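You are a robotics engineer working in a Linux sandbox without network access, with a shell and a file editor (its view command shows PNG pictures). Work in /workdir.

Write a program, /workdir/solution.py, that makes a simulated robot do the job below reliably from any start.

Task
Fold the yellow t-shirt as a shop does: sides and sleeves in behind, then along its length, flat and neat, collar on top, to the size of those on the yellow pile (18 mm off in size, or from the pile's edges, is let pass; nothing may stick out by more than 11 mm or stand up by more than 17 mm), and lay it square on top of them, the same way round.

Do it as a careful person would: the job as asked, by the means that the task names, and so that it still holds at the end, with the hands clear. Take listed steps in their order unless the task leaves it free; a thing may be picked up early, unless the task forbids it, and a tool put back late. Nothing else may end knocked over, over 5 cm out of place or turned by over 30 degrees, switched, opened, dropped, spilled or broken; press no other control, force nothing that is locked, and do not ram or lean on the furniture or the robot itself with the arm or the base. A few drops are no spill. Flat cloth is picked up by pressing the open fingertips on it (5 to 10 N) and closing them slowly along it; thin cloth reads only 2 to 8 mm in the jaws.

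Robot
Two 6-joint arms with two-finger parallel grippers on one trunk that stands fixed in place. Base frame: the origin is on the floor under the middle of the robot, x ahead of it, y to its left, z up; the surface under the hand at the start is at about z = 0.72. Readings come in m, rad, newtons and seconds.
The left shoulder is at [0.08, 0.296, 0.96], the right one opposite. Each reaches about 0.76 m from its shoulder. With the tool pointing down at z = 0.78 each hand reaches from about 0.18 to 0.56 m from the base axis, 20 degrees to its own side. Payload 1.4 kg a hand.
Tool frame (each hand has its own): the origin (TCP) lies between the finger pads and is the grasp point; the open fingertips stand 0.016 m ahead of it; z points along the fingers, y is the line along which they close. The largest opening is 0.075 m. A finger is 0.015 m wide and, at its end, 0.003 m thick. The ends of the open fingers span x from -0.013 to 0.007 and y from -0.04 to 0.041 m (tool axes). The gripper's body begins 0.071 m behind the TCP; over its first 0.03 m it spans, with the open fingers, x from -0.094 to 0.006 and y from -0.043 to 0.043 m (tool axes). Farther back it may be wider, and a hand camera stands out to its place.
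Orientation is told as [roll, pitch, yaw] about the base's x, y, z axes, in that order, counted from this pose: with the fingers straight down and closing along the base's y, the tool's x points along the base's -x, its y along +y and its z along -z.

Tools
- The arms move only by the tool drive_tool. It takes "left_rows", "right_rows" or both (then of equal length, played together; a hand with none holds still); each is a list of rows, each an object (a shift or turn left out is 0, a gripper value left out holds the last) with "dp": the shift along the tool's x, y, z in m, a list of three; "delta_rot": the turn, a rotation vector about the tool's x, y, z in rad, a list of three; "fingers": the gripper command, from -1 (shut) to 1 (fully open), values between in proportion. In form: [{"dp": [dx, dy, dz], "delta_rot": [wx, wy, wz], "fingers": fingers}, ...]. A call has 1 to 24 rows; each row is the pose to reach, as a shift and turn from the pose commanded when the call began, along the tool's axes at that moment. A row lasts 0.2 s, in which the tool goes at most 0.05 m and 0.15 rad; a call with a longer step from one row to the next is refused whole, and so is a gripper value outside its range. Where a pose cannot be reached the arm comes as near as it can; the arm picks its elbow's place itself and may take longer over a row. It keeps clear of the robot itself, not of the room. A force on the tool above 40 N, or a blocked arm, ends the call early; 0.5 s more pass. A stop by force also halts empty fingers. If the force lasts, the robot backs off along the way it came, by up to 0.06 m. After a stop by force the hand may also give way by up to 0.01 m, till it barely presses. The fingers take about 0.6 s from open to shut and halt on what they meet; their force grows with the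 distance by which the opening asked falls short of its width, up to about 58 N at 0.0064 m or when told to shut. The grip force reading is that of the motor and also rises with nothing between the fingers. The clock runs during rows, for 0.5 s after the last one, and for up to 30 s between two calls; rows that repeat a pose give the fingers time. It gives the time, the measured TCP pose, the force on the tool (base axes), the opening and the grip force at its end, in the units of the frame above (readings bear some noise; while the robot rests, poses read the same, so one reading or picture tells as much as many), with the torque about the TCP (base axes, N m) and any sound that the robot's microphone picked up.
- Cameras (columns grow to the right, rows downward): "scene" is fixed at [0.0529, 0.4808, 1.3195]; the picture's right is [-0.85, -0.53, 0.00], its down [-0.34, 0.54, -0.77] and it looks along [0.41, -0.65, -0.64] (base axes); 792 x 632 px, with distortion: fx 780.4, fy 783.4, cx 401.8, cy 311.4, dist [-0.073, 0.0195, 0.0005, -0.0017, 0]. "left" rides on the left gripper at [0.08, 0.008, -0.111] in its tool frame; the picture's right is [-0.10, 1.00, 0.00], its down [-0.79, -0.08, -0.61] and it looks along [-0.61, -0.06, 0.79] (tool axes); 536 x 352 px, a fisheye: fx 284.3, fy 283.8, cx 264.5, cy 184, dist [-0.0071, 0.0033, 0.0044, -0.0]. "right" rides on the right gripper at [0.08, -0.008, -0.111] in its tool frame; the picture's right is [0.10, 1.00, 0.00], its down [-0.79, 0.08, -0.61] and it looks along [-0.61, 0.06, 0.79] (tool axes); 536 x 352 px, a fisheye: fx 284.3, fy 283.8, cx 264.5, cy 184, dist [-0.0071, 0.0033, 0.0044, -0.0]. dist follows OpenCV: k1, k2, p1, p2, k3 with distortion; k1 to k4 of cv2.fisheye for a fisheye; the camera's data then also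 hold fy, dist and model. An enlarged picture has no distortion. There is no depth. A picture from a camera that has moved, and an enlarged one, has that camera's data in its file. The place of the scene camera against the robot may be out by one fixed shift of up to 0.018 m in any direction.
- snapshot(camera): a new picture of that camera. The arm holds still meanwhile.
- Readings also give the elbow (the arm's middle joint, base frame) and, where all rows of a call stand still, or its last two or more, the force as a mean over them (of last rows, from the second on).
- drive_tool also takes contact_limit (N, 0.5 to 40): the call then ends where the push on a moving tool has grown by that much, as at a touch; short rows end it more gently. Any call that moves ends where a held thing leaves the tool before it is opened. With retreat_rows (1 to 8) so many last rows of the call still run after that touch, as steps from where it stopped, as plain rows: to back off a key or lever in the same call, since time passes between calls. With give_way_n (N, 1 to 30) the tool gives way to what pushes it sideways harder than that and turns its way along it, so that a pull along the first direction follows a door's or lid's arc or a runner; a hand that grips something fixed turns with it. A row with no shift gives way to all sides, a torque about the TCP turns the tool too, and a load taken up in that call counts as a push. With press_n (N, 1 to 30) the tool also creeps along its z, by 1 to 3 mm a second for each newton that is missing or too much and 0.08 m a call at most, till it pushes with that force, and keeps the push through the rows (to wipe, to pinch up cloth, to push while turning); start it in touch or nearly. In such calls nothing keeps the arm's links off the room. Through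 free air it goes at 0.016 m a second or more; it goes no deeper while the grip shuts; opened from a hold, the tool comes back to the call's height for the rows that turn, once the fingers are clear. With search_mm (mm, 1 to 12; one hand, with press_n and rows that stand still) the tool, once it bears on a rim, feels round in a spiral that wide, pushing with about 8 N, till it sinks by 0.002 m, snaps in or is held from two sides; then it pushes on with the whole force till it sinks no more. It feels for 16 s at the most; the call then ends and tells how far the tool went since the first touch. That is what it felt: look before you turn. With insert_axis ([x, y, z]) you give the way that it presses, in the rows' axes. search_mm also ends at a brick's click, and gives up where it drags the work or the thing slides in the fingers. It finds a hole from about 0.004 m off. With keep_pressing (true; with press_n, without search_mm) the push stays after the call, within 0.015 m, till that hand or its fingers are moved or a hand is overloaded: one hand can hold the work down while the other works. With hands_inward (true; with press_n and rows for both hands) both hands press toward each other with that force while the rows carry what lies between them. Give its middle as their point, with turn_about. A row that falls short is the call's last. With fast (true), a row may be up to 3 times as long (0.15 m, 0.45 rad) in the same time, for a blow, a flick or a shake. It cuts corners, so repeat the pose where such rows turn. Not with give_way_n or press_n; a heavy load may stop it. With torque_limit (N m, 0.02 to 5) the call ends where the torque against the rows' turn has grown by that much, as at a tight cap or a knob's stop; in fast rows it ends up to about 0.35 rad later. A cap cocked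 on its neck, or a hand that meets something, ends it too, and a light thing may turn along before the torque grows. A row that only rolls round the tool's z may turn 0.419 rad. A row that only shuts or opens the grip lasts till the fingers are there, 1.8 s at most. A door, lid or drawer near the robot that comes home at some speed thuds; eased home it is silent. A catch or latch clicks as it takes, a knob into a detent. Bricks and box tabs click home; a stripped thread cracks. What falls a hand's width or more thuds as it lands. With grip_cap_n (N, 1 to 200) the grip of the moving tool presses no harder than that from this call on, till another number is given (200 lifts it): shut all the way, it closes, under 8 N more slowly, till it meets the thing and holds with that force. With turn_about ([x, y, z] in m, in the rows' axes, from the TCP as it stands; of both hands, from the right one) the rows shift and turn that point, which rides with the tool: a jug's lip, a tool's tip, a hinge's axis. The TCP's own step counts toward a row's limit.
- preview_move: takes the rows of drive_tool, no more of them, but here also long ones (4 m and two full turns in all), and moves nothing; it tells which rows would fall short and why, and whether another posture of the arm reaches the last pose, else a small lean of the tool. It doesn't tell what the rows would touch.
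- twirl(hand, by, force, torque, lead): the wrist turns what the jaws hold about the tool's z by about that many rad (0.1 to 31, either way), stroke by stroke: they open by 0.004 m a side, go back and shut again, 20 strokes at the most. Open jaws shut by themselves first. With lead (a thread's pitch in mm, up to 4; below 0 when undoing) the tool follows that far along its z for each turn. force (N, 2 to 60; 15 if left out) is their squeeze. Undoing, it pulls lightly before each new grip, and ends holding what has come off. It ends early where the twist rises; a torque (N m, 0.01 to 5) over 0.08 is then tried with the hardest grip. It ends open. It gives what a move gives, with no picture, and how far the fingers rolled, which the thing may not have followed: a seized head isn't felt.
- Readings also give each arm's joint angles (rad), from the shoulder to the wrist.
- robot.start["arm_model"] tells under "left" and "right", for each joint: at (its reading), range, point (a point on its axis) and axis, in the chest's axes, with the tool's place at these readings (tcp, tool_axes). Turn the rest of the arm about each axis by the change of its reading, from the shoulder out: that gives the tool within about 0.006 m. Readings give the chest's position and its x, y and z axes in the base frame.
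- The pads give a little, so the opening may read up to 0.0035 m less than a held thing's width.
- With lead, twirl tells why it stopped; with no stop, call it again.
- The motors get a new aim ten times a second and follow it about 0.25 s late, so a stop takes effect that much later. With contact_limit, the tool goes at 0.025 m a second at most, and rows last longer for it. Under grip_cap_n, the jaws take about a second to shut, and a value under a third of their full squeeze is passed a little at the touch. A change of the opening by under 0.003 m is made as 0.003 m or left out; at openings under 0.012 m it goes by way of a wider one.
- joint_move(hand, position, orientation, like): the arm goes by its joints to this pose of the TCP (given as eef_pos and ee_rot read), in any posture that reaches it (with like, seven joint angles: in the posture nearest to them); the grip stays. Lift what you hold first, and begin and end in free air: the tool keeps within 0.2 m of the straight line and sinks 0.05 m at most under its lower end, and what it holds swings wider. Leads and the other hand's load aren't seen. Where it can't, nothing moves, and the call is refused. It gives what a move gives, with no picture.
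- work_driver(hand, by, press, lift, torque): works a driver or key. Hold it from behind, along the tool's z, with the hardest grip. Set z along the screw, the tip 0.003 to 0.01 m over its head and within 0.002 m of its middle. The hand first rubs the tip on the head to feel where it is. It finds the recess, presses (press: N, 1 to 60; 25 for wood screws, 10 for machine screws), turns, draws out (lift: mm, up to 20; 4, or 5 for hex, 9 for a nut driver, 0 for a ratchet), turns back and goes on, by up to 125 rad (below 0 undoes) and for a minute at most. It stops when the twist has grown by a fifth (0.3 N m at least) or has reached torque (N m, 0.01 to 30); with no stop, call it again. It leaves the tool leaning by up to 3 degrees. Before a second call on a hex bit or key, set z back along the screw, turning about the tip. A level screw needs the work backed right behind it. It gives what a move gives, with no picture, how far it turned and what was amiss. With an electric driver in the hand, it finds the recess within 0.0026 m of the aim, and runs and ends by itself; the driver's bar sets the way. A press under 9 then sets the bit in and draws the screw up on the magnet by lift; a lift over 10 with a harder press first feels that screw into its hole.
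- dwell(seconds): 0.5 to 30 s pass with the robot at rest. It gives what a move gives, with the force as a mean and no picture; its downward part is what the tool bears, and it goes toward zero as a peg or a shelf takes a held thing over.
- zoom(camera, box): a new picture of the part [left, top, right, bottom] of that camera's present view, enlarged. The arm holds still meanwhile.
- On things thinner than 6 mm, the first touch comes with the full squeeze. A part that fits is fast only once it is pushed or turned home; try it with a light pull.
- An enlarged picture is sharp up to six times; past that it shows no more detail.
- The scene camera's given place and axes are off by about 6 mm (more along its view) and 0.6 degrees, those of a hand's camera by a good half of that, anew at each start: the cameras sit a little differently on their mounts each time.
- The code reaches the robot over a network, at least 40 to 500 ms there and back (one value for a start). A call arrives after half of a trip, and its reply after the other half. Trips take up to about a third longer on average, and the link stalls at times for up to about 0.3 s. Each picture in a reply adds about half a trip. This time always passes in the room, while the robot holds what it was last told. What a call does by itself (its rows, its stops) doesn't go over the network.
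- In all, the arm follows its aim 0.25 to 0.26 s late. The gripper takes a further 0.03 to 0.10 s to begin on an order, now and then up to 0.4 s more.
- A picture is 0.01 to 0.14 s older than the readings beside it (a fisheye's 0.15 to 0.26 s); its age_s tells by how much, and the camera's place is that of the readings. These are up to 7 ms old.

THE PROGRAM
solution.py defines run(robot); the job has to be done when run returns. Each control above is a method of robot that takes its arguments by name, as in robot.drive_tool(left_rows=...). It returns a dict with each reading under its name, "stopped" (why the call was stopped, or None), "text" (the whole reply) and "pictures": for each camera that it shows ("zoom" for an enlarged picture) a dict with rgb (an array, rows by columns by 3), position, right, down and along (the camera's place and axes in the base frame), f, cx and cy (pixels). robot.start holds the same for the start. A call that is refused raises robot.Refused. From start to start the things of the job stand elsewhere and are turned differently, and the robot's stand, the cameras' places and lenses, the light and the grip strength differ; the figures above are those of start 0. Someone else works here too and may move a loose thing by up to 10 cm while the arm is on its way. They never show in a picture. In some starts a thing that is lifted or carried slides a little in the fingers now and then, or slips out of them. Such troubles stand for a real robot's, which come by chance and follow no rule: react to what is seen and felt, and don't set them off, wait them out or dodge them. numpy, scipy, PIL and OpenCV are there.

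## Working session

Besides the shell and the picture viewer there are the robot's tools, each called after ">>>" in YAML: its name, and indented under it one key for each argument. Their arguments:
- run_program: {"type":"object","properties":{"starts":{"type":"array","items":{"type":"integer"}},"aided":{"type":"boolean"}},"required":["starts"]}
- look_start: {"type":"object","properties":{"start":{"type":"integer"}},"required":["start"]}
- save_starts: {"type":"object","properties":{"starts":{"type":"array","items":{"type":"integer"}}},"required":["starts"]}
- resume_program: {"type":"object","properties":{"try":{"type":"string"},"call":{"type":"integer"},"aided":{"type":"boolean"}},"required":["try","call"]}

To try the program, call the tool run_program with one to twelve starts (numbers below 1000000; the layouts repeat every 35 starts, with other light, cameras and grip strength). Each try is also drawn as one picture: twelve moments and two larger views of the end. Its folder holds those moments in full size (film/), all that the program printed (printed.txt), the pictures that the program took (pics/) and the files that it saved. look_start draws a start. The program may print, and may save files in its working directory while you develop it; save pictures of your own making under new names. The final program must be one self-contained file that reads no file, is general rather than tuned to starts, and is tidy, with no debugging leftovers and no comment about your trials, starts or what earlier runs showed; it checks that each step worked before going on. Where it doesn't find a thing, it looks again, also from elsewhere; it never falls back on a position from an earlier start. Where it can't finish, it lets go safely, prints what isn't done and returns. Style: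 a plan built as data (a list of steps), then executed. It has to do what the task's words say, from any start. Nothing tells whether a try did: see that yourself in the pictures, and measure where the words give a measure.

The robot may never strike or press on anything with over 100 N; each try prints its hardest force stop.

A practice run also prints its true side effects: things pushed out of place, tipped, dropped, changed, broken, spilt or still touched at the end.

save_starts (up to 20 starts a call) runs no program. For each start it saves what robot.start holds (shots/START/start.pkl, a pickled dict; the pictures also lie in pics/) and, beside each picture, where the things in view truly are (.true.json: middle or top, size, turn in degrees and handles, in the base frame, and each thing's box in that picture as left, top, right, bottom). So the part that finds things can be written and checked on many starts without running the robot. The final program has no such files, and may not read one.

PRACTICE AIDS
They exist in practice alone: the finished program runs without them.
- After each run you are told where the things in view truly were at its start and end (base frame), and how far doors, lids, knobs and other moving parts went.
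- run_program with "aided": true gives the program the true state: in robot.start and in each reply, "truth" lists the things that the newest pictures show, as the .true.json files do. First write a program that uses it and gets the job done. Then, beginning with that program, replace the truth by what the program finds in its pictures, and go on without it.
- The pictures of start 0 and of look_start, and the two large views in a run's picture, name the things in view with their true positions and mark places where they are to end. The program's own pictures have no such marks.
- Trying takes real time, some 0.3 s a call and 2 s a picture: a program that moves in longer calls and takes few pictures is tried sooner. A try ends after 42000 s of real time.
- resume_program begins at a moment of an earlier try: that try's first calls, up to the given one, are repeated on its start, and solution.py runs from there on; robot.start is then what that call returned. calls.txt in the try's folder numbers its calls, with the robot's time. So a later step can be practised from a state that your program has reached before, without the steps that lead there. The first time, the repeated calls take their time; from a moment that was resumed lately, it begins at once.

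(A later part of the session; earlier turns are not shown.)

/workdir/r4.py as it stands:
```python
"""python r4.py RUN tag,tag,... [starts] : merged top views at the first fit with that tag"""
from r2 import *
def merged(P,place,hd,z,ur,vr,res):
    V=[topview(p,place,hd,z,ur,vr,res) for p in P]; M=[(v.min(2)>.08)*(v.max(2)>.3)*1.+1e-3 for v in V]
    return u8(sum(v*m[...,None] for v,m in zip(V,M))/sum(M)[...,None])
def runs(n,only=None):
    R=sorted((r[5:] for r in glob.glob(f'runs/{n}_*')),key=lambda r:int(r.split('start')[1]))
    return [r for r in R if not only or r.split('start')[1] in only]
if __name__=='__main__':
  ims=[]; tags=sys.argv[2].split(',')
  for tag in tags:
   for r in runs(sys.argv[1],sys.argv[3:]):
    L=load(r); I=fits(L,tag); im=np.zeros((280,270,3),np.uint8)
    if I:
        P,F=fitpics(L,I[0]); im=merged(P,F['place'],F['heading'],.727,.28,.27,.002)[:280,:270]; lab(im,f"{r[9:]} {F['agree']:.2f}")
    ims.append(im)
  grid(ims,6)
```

>>> run_program:
  starts: [422,461,500,537,574,610,648,686,724,760,801,837]
  aided: true

```text
start 422: the program ran to its end; ended at 219 s after 104 calls; force stops 0; side effects: none; picture: runs/034_start422/film.png
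truly, at the start (base frame, m): yellow t-shirt middle [0.48, 0.045, 0.722], its own corners (two of the hem, then the upper outer ends) [[0.203, 0.2, 0.722], [0.24, -0.163, 0.723], [0.634, -0.215, 0.723], [0.578, 0.331, 0.723]], the middle of its top edge [0.703, 0.068, 0.722], 100% lying open; red tape gun middle [0.364, 0.464, 0.749], turned 10.0 degrees; folded yellow t-shirt middle [0.418, -0.409, 0.772], turned -95.0 degrees; folded yellow t-shirt middle [0.427, -0.414, 0.751], turned -94.0 degrees; folded yellow t-shirt middle [0.421, -0.411, 0.73], turned -97.0 degrees
truly, at the end (base frame, m): yellow t-shirt middle [0.396, -0.409, 0.795], its own corners (two of the hem, then the upper outer ends) [[0.493, -0.387, 0.794], [0.472, -0.435, 0.801], [0.445, -0.429, 0.799], [0.444, -0.449, 0.811]], the middle of its top edge [0.521, -0.419, 0.783], 29% lying open; folded yellow t-shirt middle [0.406, -0.406, 0.772], turned -97.0 degrees; folded yellow t-shirt middle [0.415, -0.415, 0.751], turned -96.0 degrees; folded yellow t-shirt middle [0.41, -0.412, 0.73], turned -99.0 degrees; red tape gun middle [0.364, 0.464, 0.749], turned 10.0 degrees
truly, parts that move: brown carton right top flap turns from 90 (shut) to 0 (open) degrees: -0 at the start, -0 to -0 on the way, -0 at the end

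start 461: the program ran to its end; ended at 183 s after 98 calls; force stops 0; side effects: none; picture: runs/034_start461/film.png
truly, at the start (base frame, m): yellow t-shirt middle [0.437, 0.103, 0.722], its own corners (two of the hem, then the upper outer ends) [[0.177, 0.284, 0.722], [0.178, -0.081, 0.723], [0.565, -0.171, 0.723], [0.563, 0.378, 0.723]], the middle of its top edge [0.661, 0.104, 0.722], 100% lying open; folded yellow t-shirt middle [0.469, -0.378, 0.772], turned -85.0 degrees; folded yellow t-shirt middle [0.482, -0.373, 0.751], turned -84.0 degrees; folded yellow t-shirt middle [0.475, -0.371, 0.73], turned -86.0 degrees; red tape gun middle [0.364, 0.514, 0.749], turned 10.0 degrees
truly, at the end (base frame, m): yellow t-shirt middle [0.446, -0.374, 0.797], its own corners (two of the hem, then the upper outer ends) [[0.538, -0.337, 0.799], [0.535, -0.404, 0.787], [0.494, -0.382, 0.791], [0.501, -0.401, 0.812]], the middle of its top edge [0.573, -0.364, 0.783], 29% lying open; folded yellow t-shirt middle [0.456, -0.377, 0.772], turned -88.0 degrees; folded yellow t-shirt middle [0.469, -0.376, 0.751], turned -87.0 degrees; folded yellow t-shirt middle [0.461, -0.373, 0.73], turned -89.0 degrees; red tape gun middle [0.364, 0.514, 0.749], turned 10.0 degrees
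truly, parts that move: brown carton right top flap turns from 90 (shut) to 0 (open) degrees: -0 at the start, -0 to -0 on the way, -0 at the end

start 500: the program ran to its end; ended at 209 s after 104 calls; force stops 0; side effects: none; picture: runs/034_start500/film.png
truly, at the start (base frame, m): yellow t-shirt middle [0.497, -0.004, 0.722], its own corners (two of the hem, then the upper outer ends) [[0.229, 0.166, 0.722], [0.246, -0.198, 0.723], [0.636, -0.272, 0.723], [0.611, 0.276, 0.723]], the middle of its top edge [0.721, 0.007, 0.722], 100% lying open; folded yellow t-shirt middle [0.416, -0.48, 0.772], turned -91.0 degrees; folded yellow t-shirt middle [0.425, -0.482, 0.751], turned -90.0 degrees; folded yellow t-shirt middle [0.419, -0.479, 0.73], turned -93.0 degrees; red tape gun middle [0.364, 0.414, 0.749], turned 10.0 degrees
truly, at the end (base frame, m): yellow t-shirt middle [0.405, -0.475, 0.795], its own corners (two of the hem, then the upper outer ends) [[0.479, -0.432, 0.795], [0.508, -0.508, 0.795], [0.464, -0.467, 0.791], [0.472, -0.512, 0.811]], the middle of its top edge [0.53, -0.481, 0.784], 28% lying open; folded yellow t-shirt middle [0.416, -0.469, 0.772], turned -87.0 degrees; folded yellow t-shirt middle [0.429, -0.468, 0.751], turned -86.0 degrees; red tape gun middle [0.364, 0.414, 0.749], turned 10.0 degrees; folded yellow t-shirt middle [0.422, -0.466, 0.73], turned -89.0 degrees; brown carton right wall middle [0.34, 0.645, 0.724], turned to 2.0 degrees (shut 90.0, open 0.0); brown carton right bottom flap middle [0.258, 0.645, 0.724], turned to -0.0 degrees (shut 90.0, open 0.0)
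truly, parts that move: brown carton right top flap turns from 90 (shut) to 0 (open) degrees: -0 at the start, -0 to -0 on the way, -0 at the end; brown carton right wall turns from 90 (shut) to 0 (open) degrees: 2 at the start, 2 to 2 on the way, 2 at the end; brown carton right bottom flap turns from 90 (shut) to 0 (open) degrees: -0 at the start, -0 to -0 on the way, -0 at the end; brown carton back top flap turns from 90 (shut) to 0 (open) degrees: 0 at the start, 0 to 0 on the way, 0 at the end; brown carton back wall turns from 90 (shut) to 0 (open) degrees: 178 at the start, 178 to 178 on the way, 178 at the end

start 537: the program ran to its end; ended at 185 s after 104 calls; force stops 0; side effects: none; picture: runs/034_start537/film.png
truly, at the start (base frame, m): yellow t-shirt middle [0.479, -0.027, 0.722], its own corners (two of the hem, then the upper outer ends) [[0.21, 0.141, 0.722], [0.23, -0.223, 0.723], [0.62, -0.294, 0.723], [0.591, 0.254, 0.723]], the middle of its top edge [0.703, -0.015, 0.722], 100% lying open; folded yellow t-shirt middle [0.442, -0.472, 0.772], turned -81.0 degrees; folded yellow t-shirt middle [0.454, -0.467, 0.751], turned -80.0 degrees; folded yellow t-shirt middle [0.447, -0.463, 0.73], turned -82.0 degrees; red tape gun middle [0.414, 0.414, 0.749], turned 10.0 degrees
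truly, at the end (base frame, m): yellow t-shirt middle [0.425, -0.475, 0.796], its own corners (two of the hem, then the upper outer ends) [[0.507, -0.443, 0.791], [0.512, -0.497, 0.793], [0.48, -0.474, 0.8], [0.483, -0.5, 0.809]], the middle of its top edge [0.55, -0.455, 0.784], 29% lying open; folded yellow t-shirt middle [0.435, -0.468, 0.772], turned -81.0 degrees; folded yellow t-shirt middle [0.447, -0.463, 0.751], turned -80.0 degrees; red tape gun middle [0.414, 0.414, 0.749], turned 10.0 degrees; folded yellow t-shirt middle [0.441, -0.459, 0.73], turned -82.0 degrees; brown carton right bottom flap middle [0.308, 0.645, 0.724], turned to -0.0 degrees (shut 90.0, open 0.0); brown carton right wall middle [0.39, 0.645, 0.724], turned to 2.0 degrees (shut 90.0, open 0.0)
truly, parts that move: brown carton right wall turns from 90 (shut) to 0 (open) degrees: 2 at the start, 2 to 2 on the way, 2 at the end; brown carton right top flap turns from 90 (shut) to 0 (open) degrees: -0 at the start, -0 to -0 on the way, -0 at the end; brown carton right bottom flap turns from 90 (shut) to 0 (open) degrees: -0 at the start, -0 to -0 on the way, -0 at the end

start 574: the program ran to its end; ended at 176 s after 104 calls; force stops 0; side effects: none; picture: runs/034_start574/film.png
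truly, at the start (base frame, m): yellow t-shirt middle [0.466, 0.065, 0.722], its own corners (two of the hem, then the upper outer ends) [[0.199, 0.237, 0.722], [0.214, -0.128, 0.723], [0.604, -0.204, 0.723], [0.581, 0.345, 0.723]], the middle of its top edge [0.69, 0.074, 0.722], 100% lying open; folded yellow t-shirt middle [0.336, -0.34, 0.772], turned -92.0 degrees; folded yellow t-shirt middle [0.346, -0.342, 0.751], turned -91.0 degrees; folded yellow t-shirt middle [0.339, -0.339, 0.73], turned -93.0 degrees
truly, at the end (base frame, m): yellow t-shirt middle [0.338, -0.333, 0.796], its own corners (two of the hem, then the upper outer ends) [[0.449, -0.295, 0.789], [0.425, -0.372, 0.797], [0.398, -0.347, 0.789], [0.398, -0.37, 0.806]], the middle of its top edge [0.46, -0.338, 0.784], 28% lying open; folded yellow t-shirt middle [0.35, -0.333, 0.772], turned -93.0 degrees; folded yellow t-shirt middle [0.359, -0.337, 0.751], turned -92.0 degrees; folded yellow t-shirt middle [0.353, -0.334, 0.73], turned -95.0 degrees; red tape gun middle [0.364, 0.514, 0.749], turned 10.0 degrees

start 610: the program ran to its end; ended at 206 s after 104 calls; force stops 0; side effects: none; picture: runs/034_start610/film.png
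truly, at the start (base frame, m): yellow t-shirt middle [0.473, -0.069, 0.722], its own corners (two of the hem, then the upper outer ends) [[0.219, 0.121, 0.722], [0.208, -0.244, 0.723], [0.591, -0.348, 0.723], [0.608, 0.201, 0.723]], the middle of its top edge [0.697, -0.076, 0.722], 100% lying open; folded yellow t-shirt middle [0.333, -0.498, 0.772], turned -92.0 degrees; folded yellow t-shirt middle [0.342, -0.501, 0.751], turned -91.0 degrees; folded yellow t-shirt middle [0.336, -0.497, 0.73], turned -94.0 degrees; red tape gun middle [0.364, 0.364, 0.749], turned 10.0 degrees
truly, at the end (base frame, m): yellow t-shirt middle [0.323, -0.491, 0.795], its own corners (two of the hem, then the upper outer ends) [[0.401, -0.48, 0.79], [0.429, -0.559, 0.787], [0.387, -0.489, 0.793], [0.368, -0.538, 0.799]], the middle of its top edge [0.45, -0.491, 0.783], 29% lying open; folded yellow t-shirt middle [0.333, -0.489, 0.772], turned -94.0 degrees; red tape gun middle [0.364, 0.364, 0.749], turned 10.0 degrees; folded yellow t-shirt middle [0.342, -0.494, 0.751], turned -93.0 degrees; folded yellow t-shirt middle [0.337, -0.493, 0.73], turned -96.0 degrees
truly, parts that move: brown carton right wall turns from 90 (shut) to 0 (open) degrees: 2 at the start, 2 to 2 on the way, 2 at the end; brown carton right bottom flap turns from 90 (shut) to 0 (open) degrees: -0 at the start, -0 to -0 on the way, -0 at the end; brown carton back wall turns from 90 (shut) to 0 (open) degrees: 178 at the start, 178 to 178 on the way, 178 at the end; brown carton back top flap turns from 90 (shut) to 0 (open) degrees: 0 at the start, 0 to 0 on the way, 0 at the end; brown carton right top flap turns from 90 (shut) to 0 (open) degrees: -0 at the start, -0 to -0 on the way, -0 at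 the end; brown carton back bottom flap turns from 90 (shut) to 0 (open) degrees: 0 at the start, 0 to 0 on the way, 0 at the end

start 648: the program ran to its end; ended at 253 s after 122 calls; force stops 0; side effects: none; picture: runs/034_start648/film.png
truly, at the start (base frame, m): yellow t-shirt middle [0.468, 0.053, 0.722], its own corners (two of the hem, then the upper outer ends) [[0.215, 0.244, 0.722], [0.202, -0.121, 0.723], [0.586, -0.226, 0.723], [0.604, 0.322, 0.723]], the middle of its top edge [0.692, 0.045, 0.722], 100% lying open; folded yellow t-shirt middle [0.326, -0.405, 0.772], turned -94.0 degrees; folded yellow t-shirt middle [0.335, -0.409, 0.751], turned -93.0 degrees; folded yellow t-shirt middle [0.329, -0.406, 0.73], turned -96.0 degrees; red tape gun middle [0.364, 0.464, 0.749], turned 10.0 degrees
truly, at the end (base frame, m): yellow t-shirt middle [0.315, -0.402, 0.796], its own corners (two of the hem, then the upper outer ends) [[0.387, -0.362, 0.788], [0.405, -0.469, 0.79], [0.379, -0.413, 0.793], [0.382, -0.425, 0.803]], the middle of its top edge [0.444, -0.416, 0.783], 30% lying open; folded yellow t-shirt middle [0.325, -0.406, 0.772], turned -98.0 degrees; folded yellow t-shirt middle [0.333, -0.415, 0.751], turned -97.0 degrees; folded yellow t-shirt middle [0.328, -0.411, 0.73], turned -99.0 degrees; red tape gun middle [0.364, 0.464, 0.749], turned 10.0 degrees
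truly, parts that move: brown carton right top flap turns from 90 (shut) to 0 (open) degrees: -0 at the start, -0 to -0 on the way, -0 at the end

start 686: the program ran to its end; ended at 159 s after 98 calls; force stops 0; side effects: none; picture: runs/034_start686/film.png
truly, at the start (base frame, m): yellow t-shirt middle [0.468, 0.095, 0.722], its own corners (two of the hem, then the upper outer ends) [[0.22, 0.293, 0.722], [0.198, -0.071, 0.723], [0.578, -0.186, 0.723], [0.611, 0.362, 0.723]], the middle of its top edge [0.692, 0.082, 0.722], 100% lying open; folded yellow t-shirt middle [0.433, -0.379, 0.772], turned -87.0 degrees; folded yellow t-shirt middle [0.446, -0.376, 0.751], turned -86.0 degrees; folded yellow t-shirt middle [0.439, -0.373, 0.73], turned -88.0 degrees; red tape gun middle [0.364, 0.514, 0.749], turned 10.0 degrees
truly, at the end (base frame, m): yellow t-shirt middle [0.417, -0.384, 0.795], its own corners (two of the hem, then the upper outer ends) [[0.514, -0.341, 0.791], [0.531, -0.417, 0.787], [0.483, -0.383, 0.798], [0.467, -0.43, 0.803]], the middle of its top edge [0.539, -0.36, 0.783], 28% lying open; folded yellow t-shirt middle [0.423, -0.382, 0.772], turned -84.0 degrees; folded yellow t-shirt middle [0.436, -0.377, 0.751], turned -83.0 degrees; folded yellow t-shirt middle [0.43, -0.375, 0.73], turned -86.0 degrees; red tape gun middle [0.364, 0.514, 0.749], turned 10.0 degrees
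truly, parts that move: brown carton right top flap turns from 90 (shut) to 0 (open) degrees: -0 at the start, -0 to -0 on the way, -0 at the end

start 724: the program ran to its end; ended at 182 s after 104 calls; force stops 0; side effects: none; picture: runs/034_start724/film.png
truly, at the start (base frame, m): yellow t-shirt middle [0.443, 0.09, 0.722], its own corners (two of the hem, then the upper outer ends) [[0.175, 0.259, 0.722], [0.193, -0.105, 0.723], [0.583, -0.177, 0.723], [0.556, 0.371, 0.723]], the middle of its top edge [0.667, 0.102, 0.722], 100% lying open; folded yellow t-shirt middle [0.357, -0.349, 0.772], turned -104.0 degrees; folded yellow t-shirt middle [0.365, -0.36, 0.751], turned -103.0 degrees; folded yellow t-shirt middle [0.361, -0.351, 0.73], turned -105.0 degrees; red tape gun middle [0.364, 0.514, 0.749], turned 10.0 degrees
truly, at the end (base frame, m): yellow t-shirt middle [0.37, -0.353, 0.796], its own corners (two of the hem, then the upper outer ends) [[0.456, -0.329, 0.797], [0.452, -0.403, 0.803], [0.425, -0.357, 0.803], [0.424, -0.39, 0.813]], the middle of its top edge [0.487, -0.382, 0.784], 30% lying open; folded yellow t-shirt middle [0.38, -0.351, 0.772], turned -104.0 degrees; folded yellow t-shirt middle [0.388, -0.364, 0.751], turned -103.0 degrees; folded yellow t-shirt middle [0.383, -0.356, 0.73], turned -106.0 degrees; red tape gun middle [0.364, 0.514, 0.749], turned 10.0 degrees

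start 760: the program ran to its end; ended at 200 s after 110 calls; force stops 0; side effects: none; picture: runs/034_start760/film.png
truly, at the start (base frame, m): yellow t-shirt middle [0.455, 0.025, 0.722], its own corners (two of the hem, then the upper outer ends) [[0.177, 0.178, 0.722], [0.216, -0.184, 0.723], [0.611, -0.234, 0.723], [0.551, 0.311, 0.723]], the middle of its top edge [0.678, 0.049, 0.722], 100% lying open; folded yellow t-shirt middle [0.365, -0.403, 0.772], turned -82.0 degrees; folded yellow t-shirt middle [0.378, -0.398, 0.751], turned -81.0 degrees; folded yellow t-shirt middle [0.371, -0.394, 0.73], turned -84.0 degrees
truly, at the end (base frame, m): yellow t-shirt middle [0.397, -0.396, 0.797], its own corners (two of the hem, then the upper outer ends) [[0.472, -0.322, 0.784], [0.485, -0.426, 0.791], [0.445, -0.393, 0.791], [0.477, -0.398, 0.801]], the middle of its top edge [0.518, -0.393, 0.784], 29% lying open; folded yellow t-shirt middle [0.407, -0.395, 0.772], turned -86.0 degrees; folded yellow t-shirt middle [0.42, -0.393, 0.751], turned -85.0 degrees; folded yellow t-shirt middle [0.414, -0.391, 0.73], turned -88.0 degrees; red tape gun middle [0.364, 0.464, 0.749], turned 10.0 degrees

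start 801: the program ran to its end; ended at 153 s after 98 calls; force stops 0; side effects: none; picture: runs/034_start801/film.png
truly, at the start (base frame, m): yellow t-shirt middle [0.522, 0.096, 0.722], its own corners (two of the hem, then the upper outer ends) [[0.244, 0.25, 0.722], [0.283, -0.113, 0.723], [0.677, -0.164, 0.723], [0.619, 0.382, 0.723]], the middle of its top edge [0.745, 0.119, 0.722], 100% lying open; folded yellow t-shirt middle [0.37, -0.311, 0.772], turned -95.0 degrees; folded yellow t-shirt middle [0.379, -0.316, 0.751], turned -94.0 degrees; folded yellow t-shirt middle [0.373, -0.313, 0.73], turned -96.0 degrees
truly, at the end (base frame, m): yellow t-shirt middle [0.364, -0.317, 0.794], its own corners (two of the hem, then the upper outer ends) [[0.464, -0.277, 0.79], [0.463, -0.352, 0.79], [0.42, -0.343, 0.796], [0.41, -0.362, 0.802]], the middle of its top edge [0.49, -0.316, 0.784], 28% lying open; folded yellow t-shirt middle [0.379, -0.313, 0.772], turned -92.0 degrees; folded yellow t-shirt middle [0.388, -0.316, 0.751], turned -91.0 degrees; folded yellow t-shirt middle [0.382, -0.313, 0.73], turned -94.0 degrees; red tape gun middle [0.414, 0.514, 0.749], turned 10.0 degrees
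truly, parts that move: brown carton right wall turns from 90 (shut) to 0 (open) degrees: 2 at the start, 2 to 2 on the way, 2 at the end; brown carton right top flap turns from 90 (shut) to 0 (open) degrees: -0 at the start, -0 to -0 on the way, -0 at the end; brown carton back top flap turns from 90 (shut) to 0 (open) degrees: 0 at the start, 0 to 0 on the way, 0 at the end; brown carton right bottom flap turns from 90 (shut) to 0 (open) degrees: -0 at the start, -0 to -0 on the way, -0 at the end

start 837: the program ran to its end; ended at 207 s after 110 calls; force stops 0; side effects: none; picture: runs/034_start837/film.png
truly, at the start (base frame, m): yellow t-shirt middle [0.45, 0.039, 0.722], its own corners (two of the hem, then the upper outer ends) [[0.172, 0.192, 0.722], [0.212, -0.171, 0.723], [0.606, -0.22, 0.723], [0.546, 0.325, 0.723]], the middle of its top edge [0.673, 0.063, 0.722], 100% lying open; folded yellow t-shirt middle [0.321, -0.368, 0.772], turned -97.0 degrees; folded yellow t-shirt middle [0.33, -0.375, 0.751], turned -96.0 degrees; folded yellow t-shirt middle [0.325, -0.371, 0.73], turned -98.0 degrees; red tape gun middle [0.364, 0.464, 0.749], turned 10.0 degrees
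truly, at the end (base frame, m): yellow t-shirt middle [0.335, -0.38, 0.795], its own corners (two of the hem, then the upper outer ends) [[0.413, -0.35, 0.797], [0.429, -0.431, 0.794], [0.391, -0.373, 0.794], [0.385, -0.429, 0.807]], the middle of its top edge [0.457, -0.411, 0.784], 30% lying open; folded yellow t-shirt middle [0.346, -0.376, 0.772], turned -102.0 degrees; folded yellow t-shirt middle [0.355, -0.388, 0.751], turned -101.0 degrees; folded yellow t-shirt middle [0.35, -0.381, 0.73], turned -104.0 degrees; red tape gun middle [0.364, 0.464, 0.749], turned 10.0 degrees
truly, parts that move: brown carton right top flap turns from 90 (shut) to 0 (open) degrees: -0 at the start, -0 to -0 on the way, -0 at the end; brown carton right wall turns from 90 (shut) to 0 (open) degrees: 2 at the start, 2 to 2 on the way, 2 at the end
```

```bash
cd /workdir; python r7.py 034; python r19.py 034; python r24.py 034
```

```text
422 [0.06, [(0.127, 0.285, 45), (0.122, 0.23, 42), (-0.005, 0.123, 33), (-0.073, 0.055, 26), (-0.101, 0.024, 24), (-0.113, 0.016, 24)]] jaws [(6.8, 6.6)] []
    strip (-232 -102) ( 240  -90) ( 225  107) (-226  101) own (-231   35) (-233  -34) ( 135   45) ( 148  -46) 0.741
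    laid  (-111 -105) ( 122  -90) (  99  111) (-118   94) own (  84   30  12) (  69  -20  19) (  42  -17  17) (  43  -38  29) ( 116    2   1) 0.816 W 199 201 mid -5 10 pile [5, 12] 2
461 [0.06, [(0.127, 0.285, 45), (0.122, 0.23, 42), (-0.005, 0.123, 33), (-0.073, 0.055, 26), (-0.101, 0.024, 24), (-0.113, 0.016, 24)]] jaws [(6.6, 6.5)] []
    strip (-230  -94) ( 229 -109) ( 235   93) (-226  113) own (-233   57) (-230  -27) ( 140   34) ( 140  -57) 0.742
    laid  (-109 -106) ( 117  -94) ( 107  111) (-118   96) own (  83   36  17) (  78  -29   5) (  37   -5   9) (  43  -25  30) ( 116    8   1) 0.82 W 203 206 mid -4 8 pile [6, 13] 6
500 [4] jaws [(7.1, 6.5)] []
    strip (-235  -95) ( 232  -99) ( 236   92) (-223  103) own (-229   45) (-234  -28) ( 137   48) ( 137  -61) 0.743
    laid  (-128  -93) ( 101 -118) ( 104  102) (-119   86) own (  65   34  13) (  89  -43  13) (  49   -1   9) (  54  -46  29) ( 113  -17   2) 0.816 W 180 221 mid -3 -7 pile [2, 10] -1
537 [0.06, [(0.127, 0.285, 45), (0.122, 0.23, 42), (-0.005, 0.123, 33), (-0.073, 0.055, 26), (-0.101, 0.024, 24), (-0.113, 0.016, 24)]] jaws [(8.3, 6.3)] []
    strip (-234 -101) ( 232 -100) ( 237   90) (-225   97) own (-231   35) (-235  -34) ( 135   48) ( 139  -53) 0.742
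    laid  (-119  -96) ( 108 -110) ( 117   86) (-115   89) own (  75   12   9) (  71  -41  11) (  42  -13  18) (  41  -40  27) ( 114   -5   2) 0.819 W 186 196 mid -3 -12 pile [3, 12] 0
574 [4] jaws [(7.3, 4.5)] []
    strip (-233  -99) ( 235 -102) ( 235   91) (-226  111) own (-235   49) (-232  -20) ( 153   63) ( 140  -65) 0.738
    laid  (-115  -99) ( 104 -101) (  95  115) (-123   88) own (  96   45   7) (  76  -33  15) (  49   -9   7) (  50  -33  24) ( 110    1   2) 0.819 W 187 216 mid -5 6 pile [3, 10] -12
610 [0.06, [(0.127, 0.285, 45), (0.122, 0.23, 42), (-0.005, 0.123, 33), (-0.073, 0.055, 26), (-0.101, 0.024, 24), (-0.113, 0.016, 24)]] jaws [(7.0, 6.0)] []
    strip (-231  -94) ( 237 -102) ( 236   92) (-225  104) own (-232   44) (-229  -15) ( 142   43) ( 138  -62) 0.741
    laid  (-119  -88) ( 111 -108) ( 108  104) (-117   99) own (  67   13   8) ( 100  -64   5) (  53    3  11) (  37  -46  17) ( 116    5   1) 0.816 W 187 213 mid 5 -1 pile [3, 9] -7
648 [4] jaws [(5.3, 6.7)] ['the strip does not lie straight ahead']
    strip (-208  -82) ( 236 -108) ( 242   68) (-207  136) own (-213   70) (-209  -25) ( 130   21) ( 147  -64) 0.748
    strip (-216  -92) ( 229 -110) ( 235   91) (-221  107) own (-224   40) (-220  -35) ( 130   26) ( 144  -61) 0.749
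    laid  (-115  -91) ( 110 -116) ( 113  109) (-125   96) own (  55   51   6) (  88  -50   8) (  54    0  11) (  59  -11  20) ( 119    6   1) 0.819 W 187 225 mid 2 -3 pile [4, 9] -9
686 [0.06, [(0.127, 0.285, 45), (0.122, 0.23, 42), (-0.005, 0.123, 33), (-0.073, 0.055, 26), (-0.101, 0.024, 24), (-0.113, 0.016, 24)]] jaws [(6.7, 5.4)] []
    strip (-237  -96) ( 233 -101) ( 231   99) (-227  107) own (-234   40) (-235  -29) ( 139   45) ( 145  -61) 0.739
    laid  (-114  -94) ( 113 -103) ( 105  107) (-117   88) own (  94   31   9) ( 104  -46   5) (  58   -8  16) (  38  -52  21) ( 116    9   1) 0.814 W 182 211 mid -2 2 pile [6, 13] 4
724 [4] jaws [(7.5, 6.5)] []
    strip (-236  -94) ( 233 -104) ( 233   96) (-225  113) own (-233   50) (-233  -27) ( 143   42) ( 137  -55) 0.74
    laid  (-115 -109) ( 107 -115) ( 103  103) (-124   88) own (  67   41  15) (  82  -32  21) (  44    5  21) (  52  -27  30) ( 111   -3   2) 0.82 W 198 218 mid -10 -5 pile [3, 9] -10
760 [4] jaws [(7.0, 6.4)] []
    strip (-236  -99) ( 258  -58) ( 234   93) (-227  109) own (-234   47) (-236  -34) ( 124   37) ( 141  -61) 0.743
    laid  (-118  -99) ( 109  -99) (  94  116) (-123   88) own (  70   67   2) (  76  -36   9) (  39    0   9) (  70   -7  19) ( 112   -6   2) 0.819 W 188 215 mid -5 8 pile [4, 9] -6
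801 [0.06, [(0.127, 0.285, 45), (0.122, 0.23, 42), (-0.005, 0.123, 33), (-0.073, 0.055, 26), (-0.101, 0.024, 24), (-0.113, 0.016, 24)]] jaws [(6.9, 6.4)] []
    strip (-234  -98) ( 240  -93) ( 235   93) (-228  110) own (-236   47) (-232  -24) ( 128   36) ( 138  -67) 0.742
    laid  (-119  -96) ( 109 -103) (  97  105) (-123   88) own (  83   40   9) (  85  -34   8) (  42  -27  14) (  33  -47  20) ( 110    2   2) 0.817 W 184 208 mid -3 1 pile [2, 11] -1
837 [4] jaws [(6.9, 6.9)] []
    strip (-236  -91) ( 233 -104) ( 231   99) (-225  111) own (-233   50) (-232  -24) ( 139   38) ( 140  -57) 0.741
    laid  (-114 -115) ( 107 -120) ( 100  108) (-124   90) own (  60   39  15) (  92  -35  12) (  44   12  12) (  48  -43  25) ( 115  -10   2) 0.819 W 205 229 mid -12 -6 pile [4, 10] -14
034  422 | l jaw 6.8 6.4 u   -4 v   73>  69 z  10> 10 F 15.3>15.1 lean  0.6 | r jaw 6.6 6.2 u   -4 v  -59> -52 z   8>  7 F 14.3>13.6 lean -0.6 dt 7.3
034  461 | l jaw 6.6 6.1 u    5 v   71>  67 z   8>  9 F 17.8>13.8 lean -0.4 | r jaw 6.5 6.1 u    4 v  -62> -56 z  15> 15 F 13.9>14.3 lean -0.7 dt 7.1
034  500 | l jaw 7.1 6.5 u   -0 v   70>  67 z  14> 14 F 11.9>14.5 lean  0.8 | r jaw 6.5 4.8 u    3 v  -64> -57 z   8>  7 F 13.2>13.8 lean -0.7 dt 7.5
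034  537 | l jaw 8.3 7.7 u   -5 v   66>  62 z  10> 10 F 14.3>13.5 lean  1.0 | r jaw 6.3 5.7 u   -3 v  -66> -58 z   7>  6 F 12.8>12.5 lean -0.2 dt 6.6
034  574 | l jaw 7.3 6.7 u   -6 v   67>  64 z  14> 15 F 14.8>13.9 lean  0.7 | r jaw 4.5 4.2 u   -1 v  -64> -56 z  16> 16 F 12.1>13.3 lean -0.8 dt 7.9
034  610 | l jaw 7.0 6.5 u   -4 v   71>  67 z  14> 14 F 12.3>15.1 lean  1.0 | r jaw 6.0 5.8 u   -5 v  -61> -55 z  10> 10 F 13.8>13.9 lean -0.8 dt 2.9
034  648 | l jaw 5.3 5.0 u  -13 v   72>  68 z  11> 11 F 16.5>13.9 lean  0.5 | r jaw 6.7 6.2 u  -17 v  -61> -54 z   2>  2 F 12.0>13.8 lean -0.4 dt 7.8
034  686 | l jaw 6.7 6.1 u   14 v   58>  55 z  11> 12 F 17.8>13.4 lean  0.7 | r jaw 5.4 4.8 u   13 v  -72> -66 z  20> 21 F 12.8>14.6 lean -0.8 dt 6.6
034  724 | l jaw 7.5 7.0 u  -20 v   70>  67 z  -2> -2 F 15.6>13.9 lean  0.4 | r jaw 6.5 4.8 u  -20 v  -64> -58 z  -5> -5 F 13.1>13.8 lean -0.6 dt 11.5
034  760 | l jaw 7.0 6.4 u  -10 v   62>  58 z  13> 13 F 14.0>13.7 lean  0.4 | r jaw 6.4 4.9 u  -17 v  -72> -66 z  -8> -8 F 13.3>14.4 lean -0.3 dt 7.3
034  801 | l jaw 6.9 6.7 u    0 v   69>  65 z   9>  9 F 15.4>12.1 lean  0.8 | r jaw 6.4 6.2 u   -4 v  -63> -55 z   7>  7 F 12.0>14.8 lean -0.8 dt 2.6
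034  837 | l jaw 6.9 6.4 u   -3 v   69>  65 z  11> 11 F 16.7>13.7 lean  0.2 | r jaw 6.9 6.2 u   -1 v  -63> -57 z   4>  4 F 12.8>14.0 lean -0.8 dt 7.6
034  422 shift [-19. 103.] stretch [-2. -2. -0.] off [-5. -3.  3.] [ 2. -1.  5.] at [ 115.   55. -121.  -19.] [ 108.   57. -123.  -19.] F [-1.6, -0.2, 6.7] [-1.9, -3.7, 5.9] hemW 206
034  461 shift [-12.  98.] stretch [3. 7. 7.] off [-2. -6. -1.] [-3. -3.  2.] at [ 116.   62. -122.  -22.] [ 117.   81. -127.    5.] F [0.9, -1.7, 7.8] [-2.7, -4.2, 5.0] hemW 208
034  500 shift [-17. 105.] stretch [-2. -1. -5.] off [-5. -2. -1.] [ 0. -0.  5.] at [ 115.   55. -121.  -22.] [ 104.   60. -128.  -17.] F [-7.5, -0.3, 6.7] [-1.5, -3.3, 5.3] hemW 202
034  537 shift [-19. 123.] stretch [1. 2. 0.] off [-3. -1. -0.] [ 2. -0.  6.] at [ 115.   58. -121.  -19.] [ 109.   58. -129.   -8.] F [-5.3, -1.2, 6.2] [-0.7, -3.4, 4.7] hemW 203
034  574 shift [-21.  83.] stretch [ 0. -0. -6.] off [-5.  0.  2.] [-0. -2.  9.] at [ 113.   55. -122.  -21.] [ 114.   58. -120.  -13.] F [-4.7, 0.5, 7.4] [4.5, 0.1, 5.5] hemW 211
034  610 shift [-20. 158.] stretch [ 6. 10.  9.] off [ 1. -4.  2.] [-0. -4.  6.] at [ 113.   56. -121.  -20.] [ 110.   70. -131.  -12.] F [0.6, -1.8, 9.5] [4.3, 1.5, 3.7] hemW 201
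034  648 shift [ -3. 103.] stretch [-11.  -5.  -3.] off [-15.  -5.  -2.] [ 0. -3.  5.] at [ 115.   62. -123.  -21.] [  92.   77. -142.   16.] F [-1.9, -1.9, 8.7] [-2.0, -4.1, 5.4] hemW 220
034  686 shift [-19. 107.] stretch [0. 2. 2.] off [-3. -1.  0.] [1. 0. 4.] at [ 117.   59. -122.  -21.] [ 115.   64. -127.   -6.] F [-6.0, 0.2, 7.2] [-2.1, -3.9, 5.5] hemW 203
034  724 shift [-10.  66.] stretch [3. 4. 4.] off [-3. -1. -3.] [ 0. -1.  1.] at [ 115.   58. -120.  -20.] [ 112.   62. -125.   -8.] F [-1.0, 0.6, 5.4] [0.2, -1.6, 5.9] hemW 212
034  760 shift [-16.  99.] stretch [2. 2. 0.] off [-2. -1.  2.] [-1. -4.  2.] at [ 114.   56. -122.  -23.] [ 108.   68. -127.  -15.] F [-3.4, -0.6, 6.2] [0.9, -1.7, 4.1] hemW 213
034  801 shift [-15.  37.] stretch [11. 13.  8.] off [-2.  3.  1.] [-6. -2.  2.] at [ 112.   53. -121.  -23.] [ 111.   57. -133.  -20.] F [-2.8, 1.5, 5.4] [3.6, -1.0, 8.1] hemW 209
034  837 shift [-10. 104.] stretch [1. 4. 3.] off [-5. -3.  2.] [ 2. -1.  5.] at [ 115.   56. -121.  -20.] [ 112.   68. -124.   -6.] F [-5.7, 0.0, 6.8] [1.5, 0.2, 2.8] hemW 209
```

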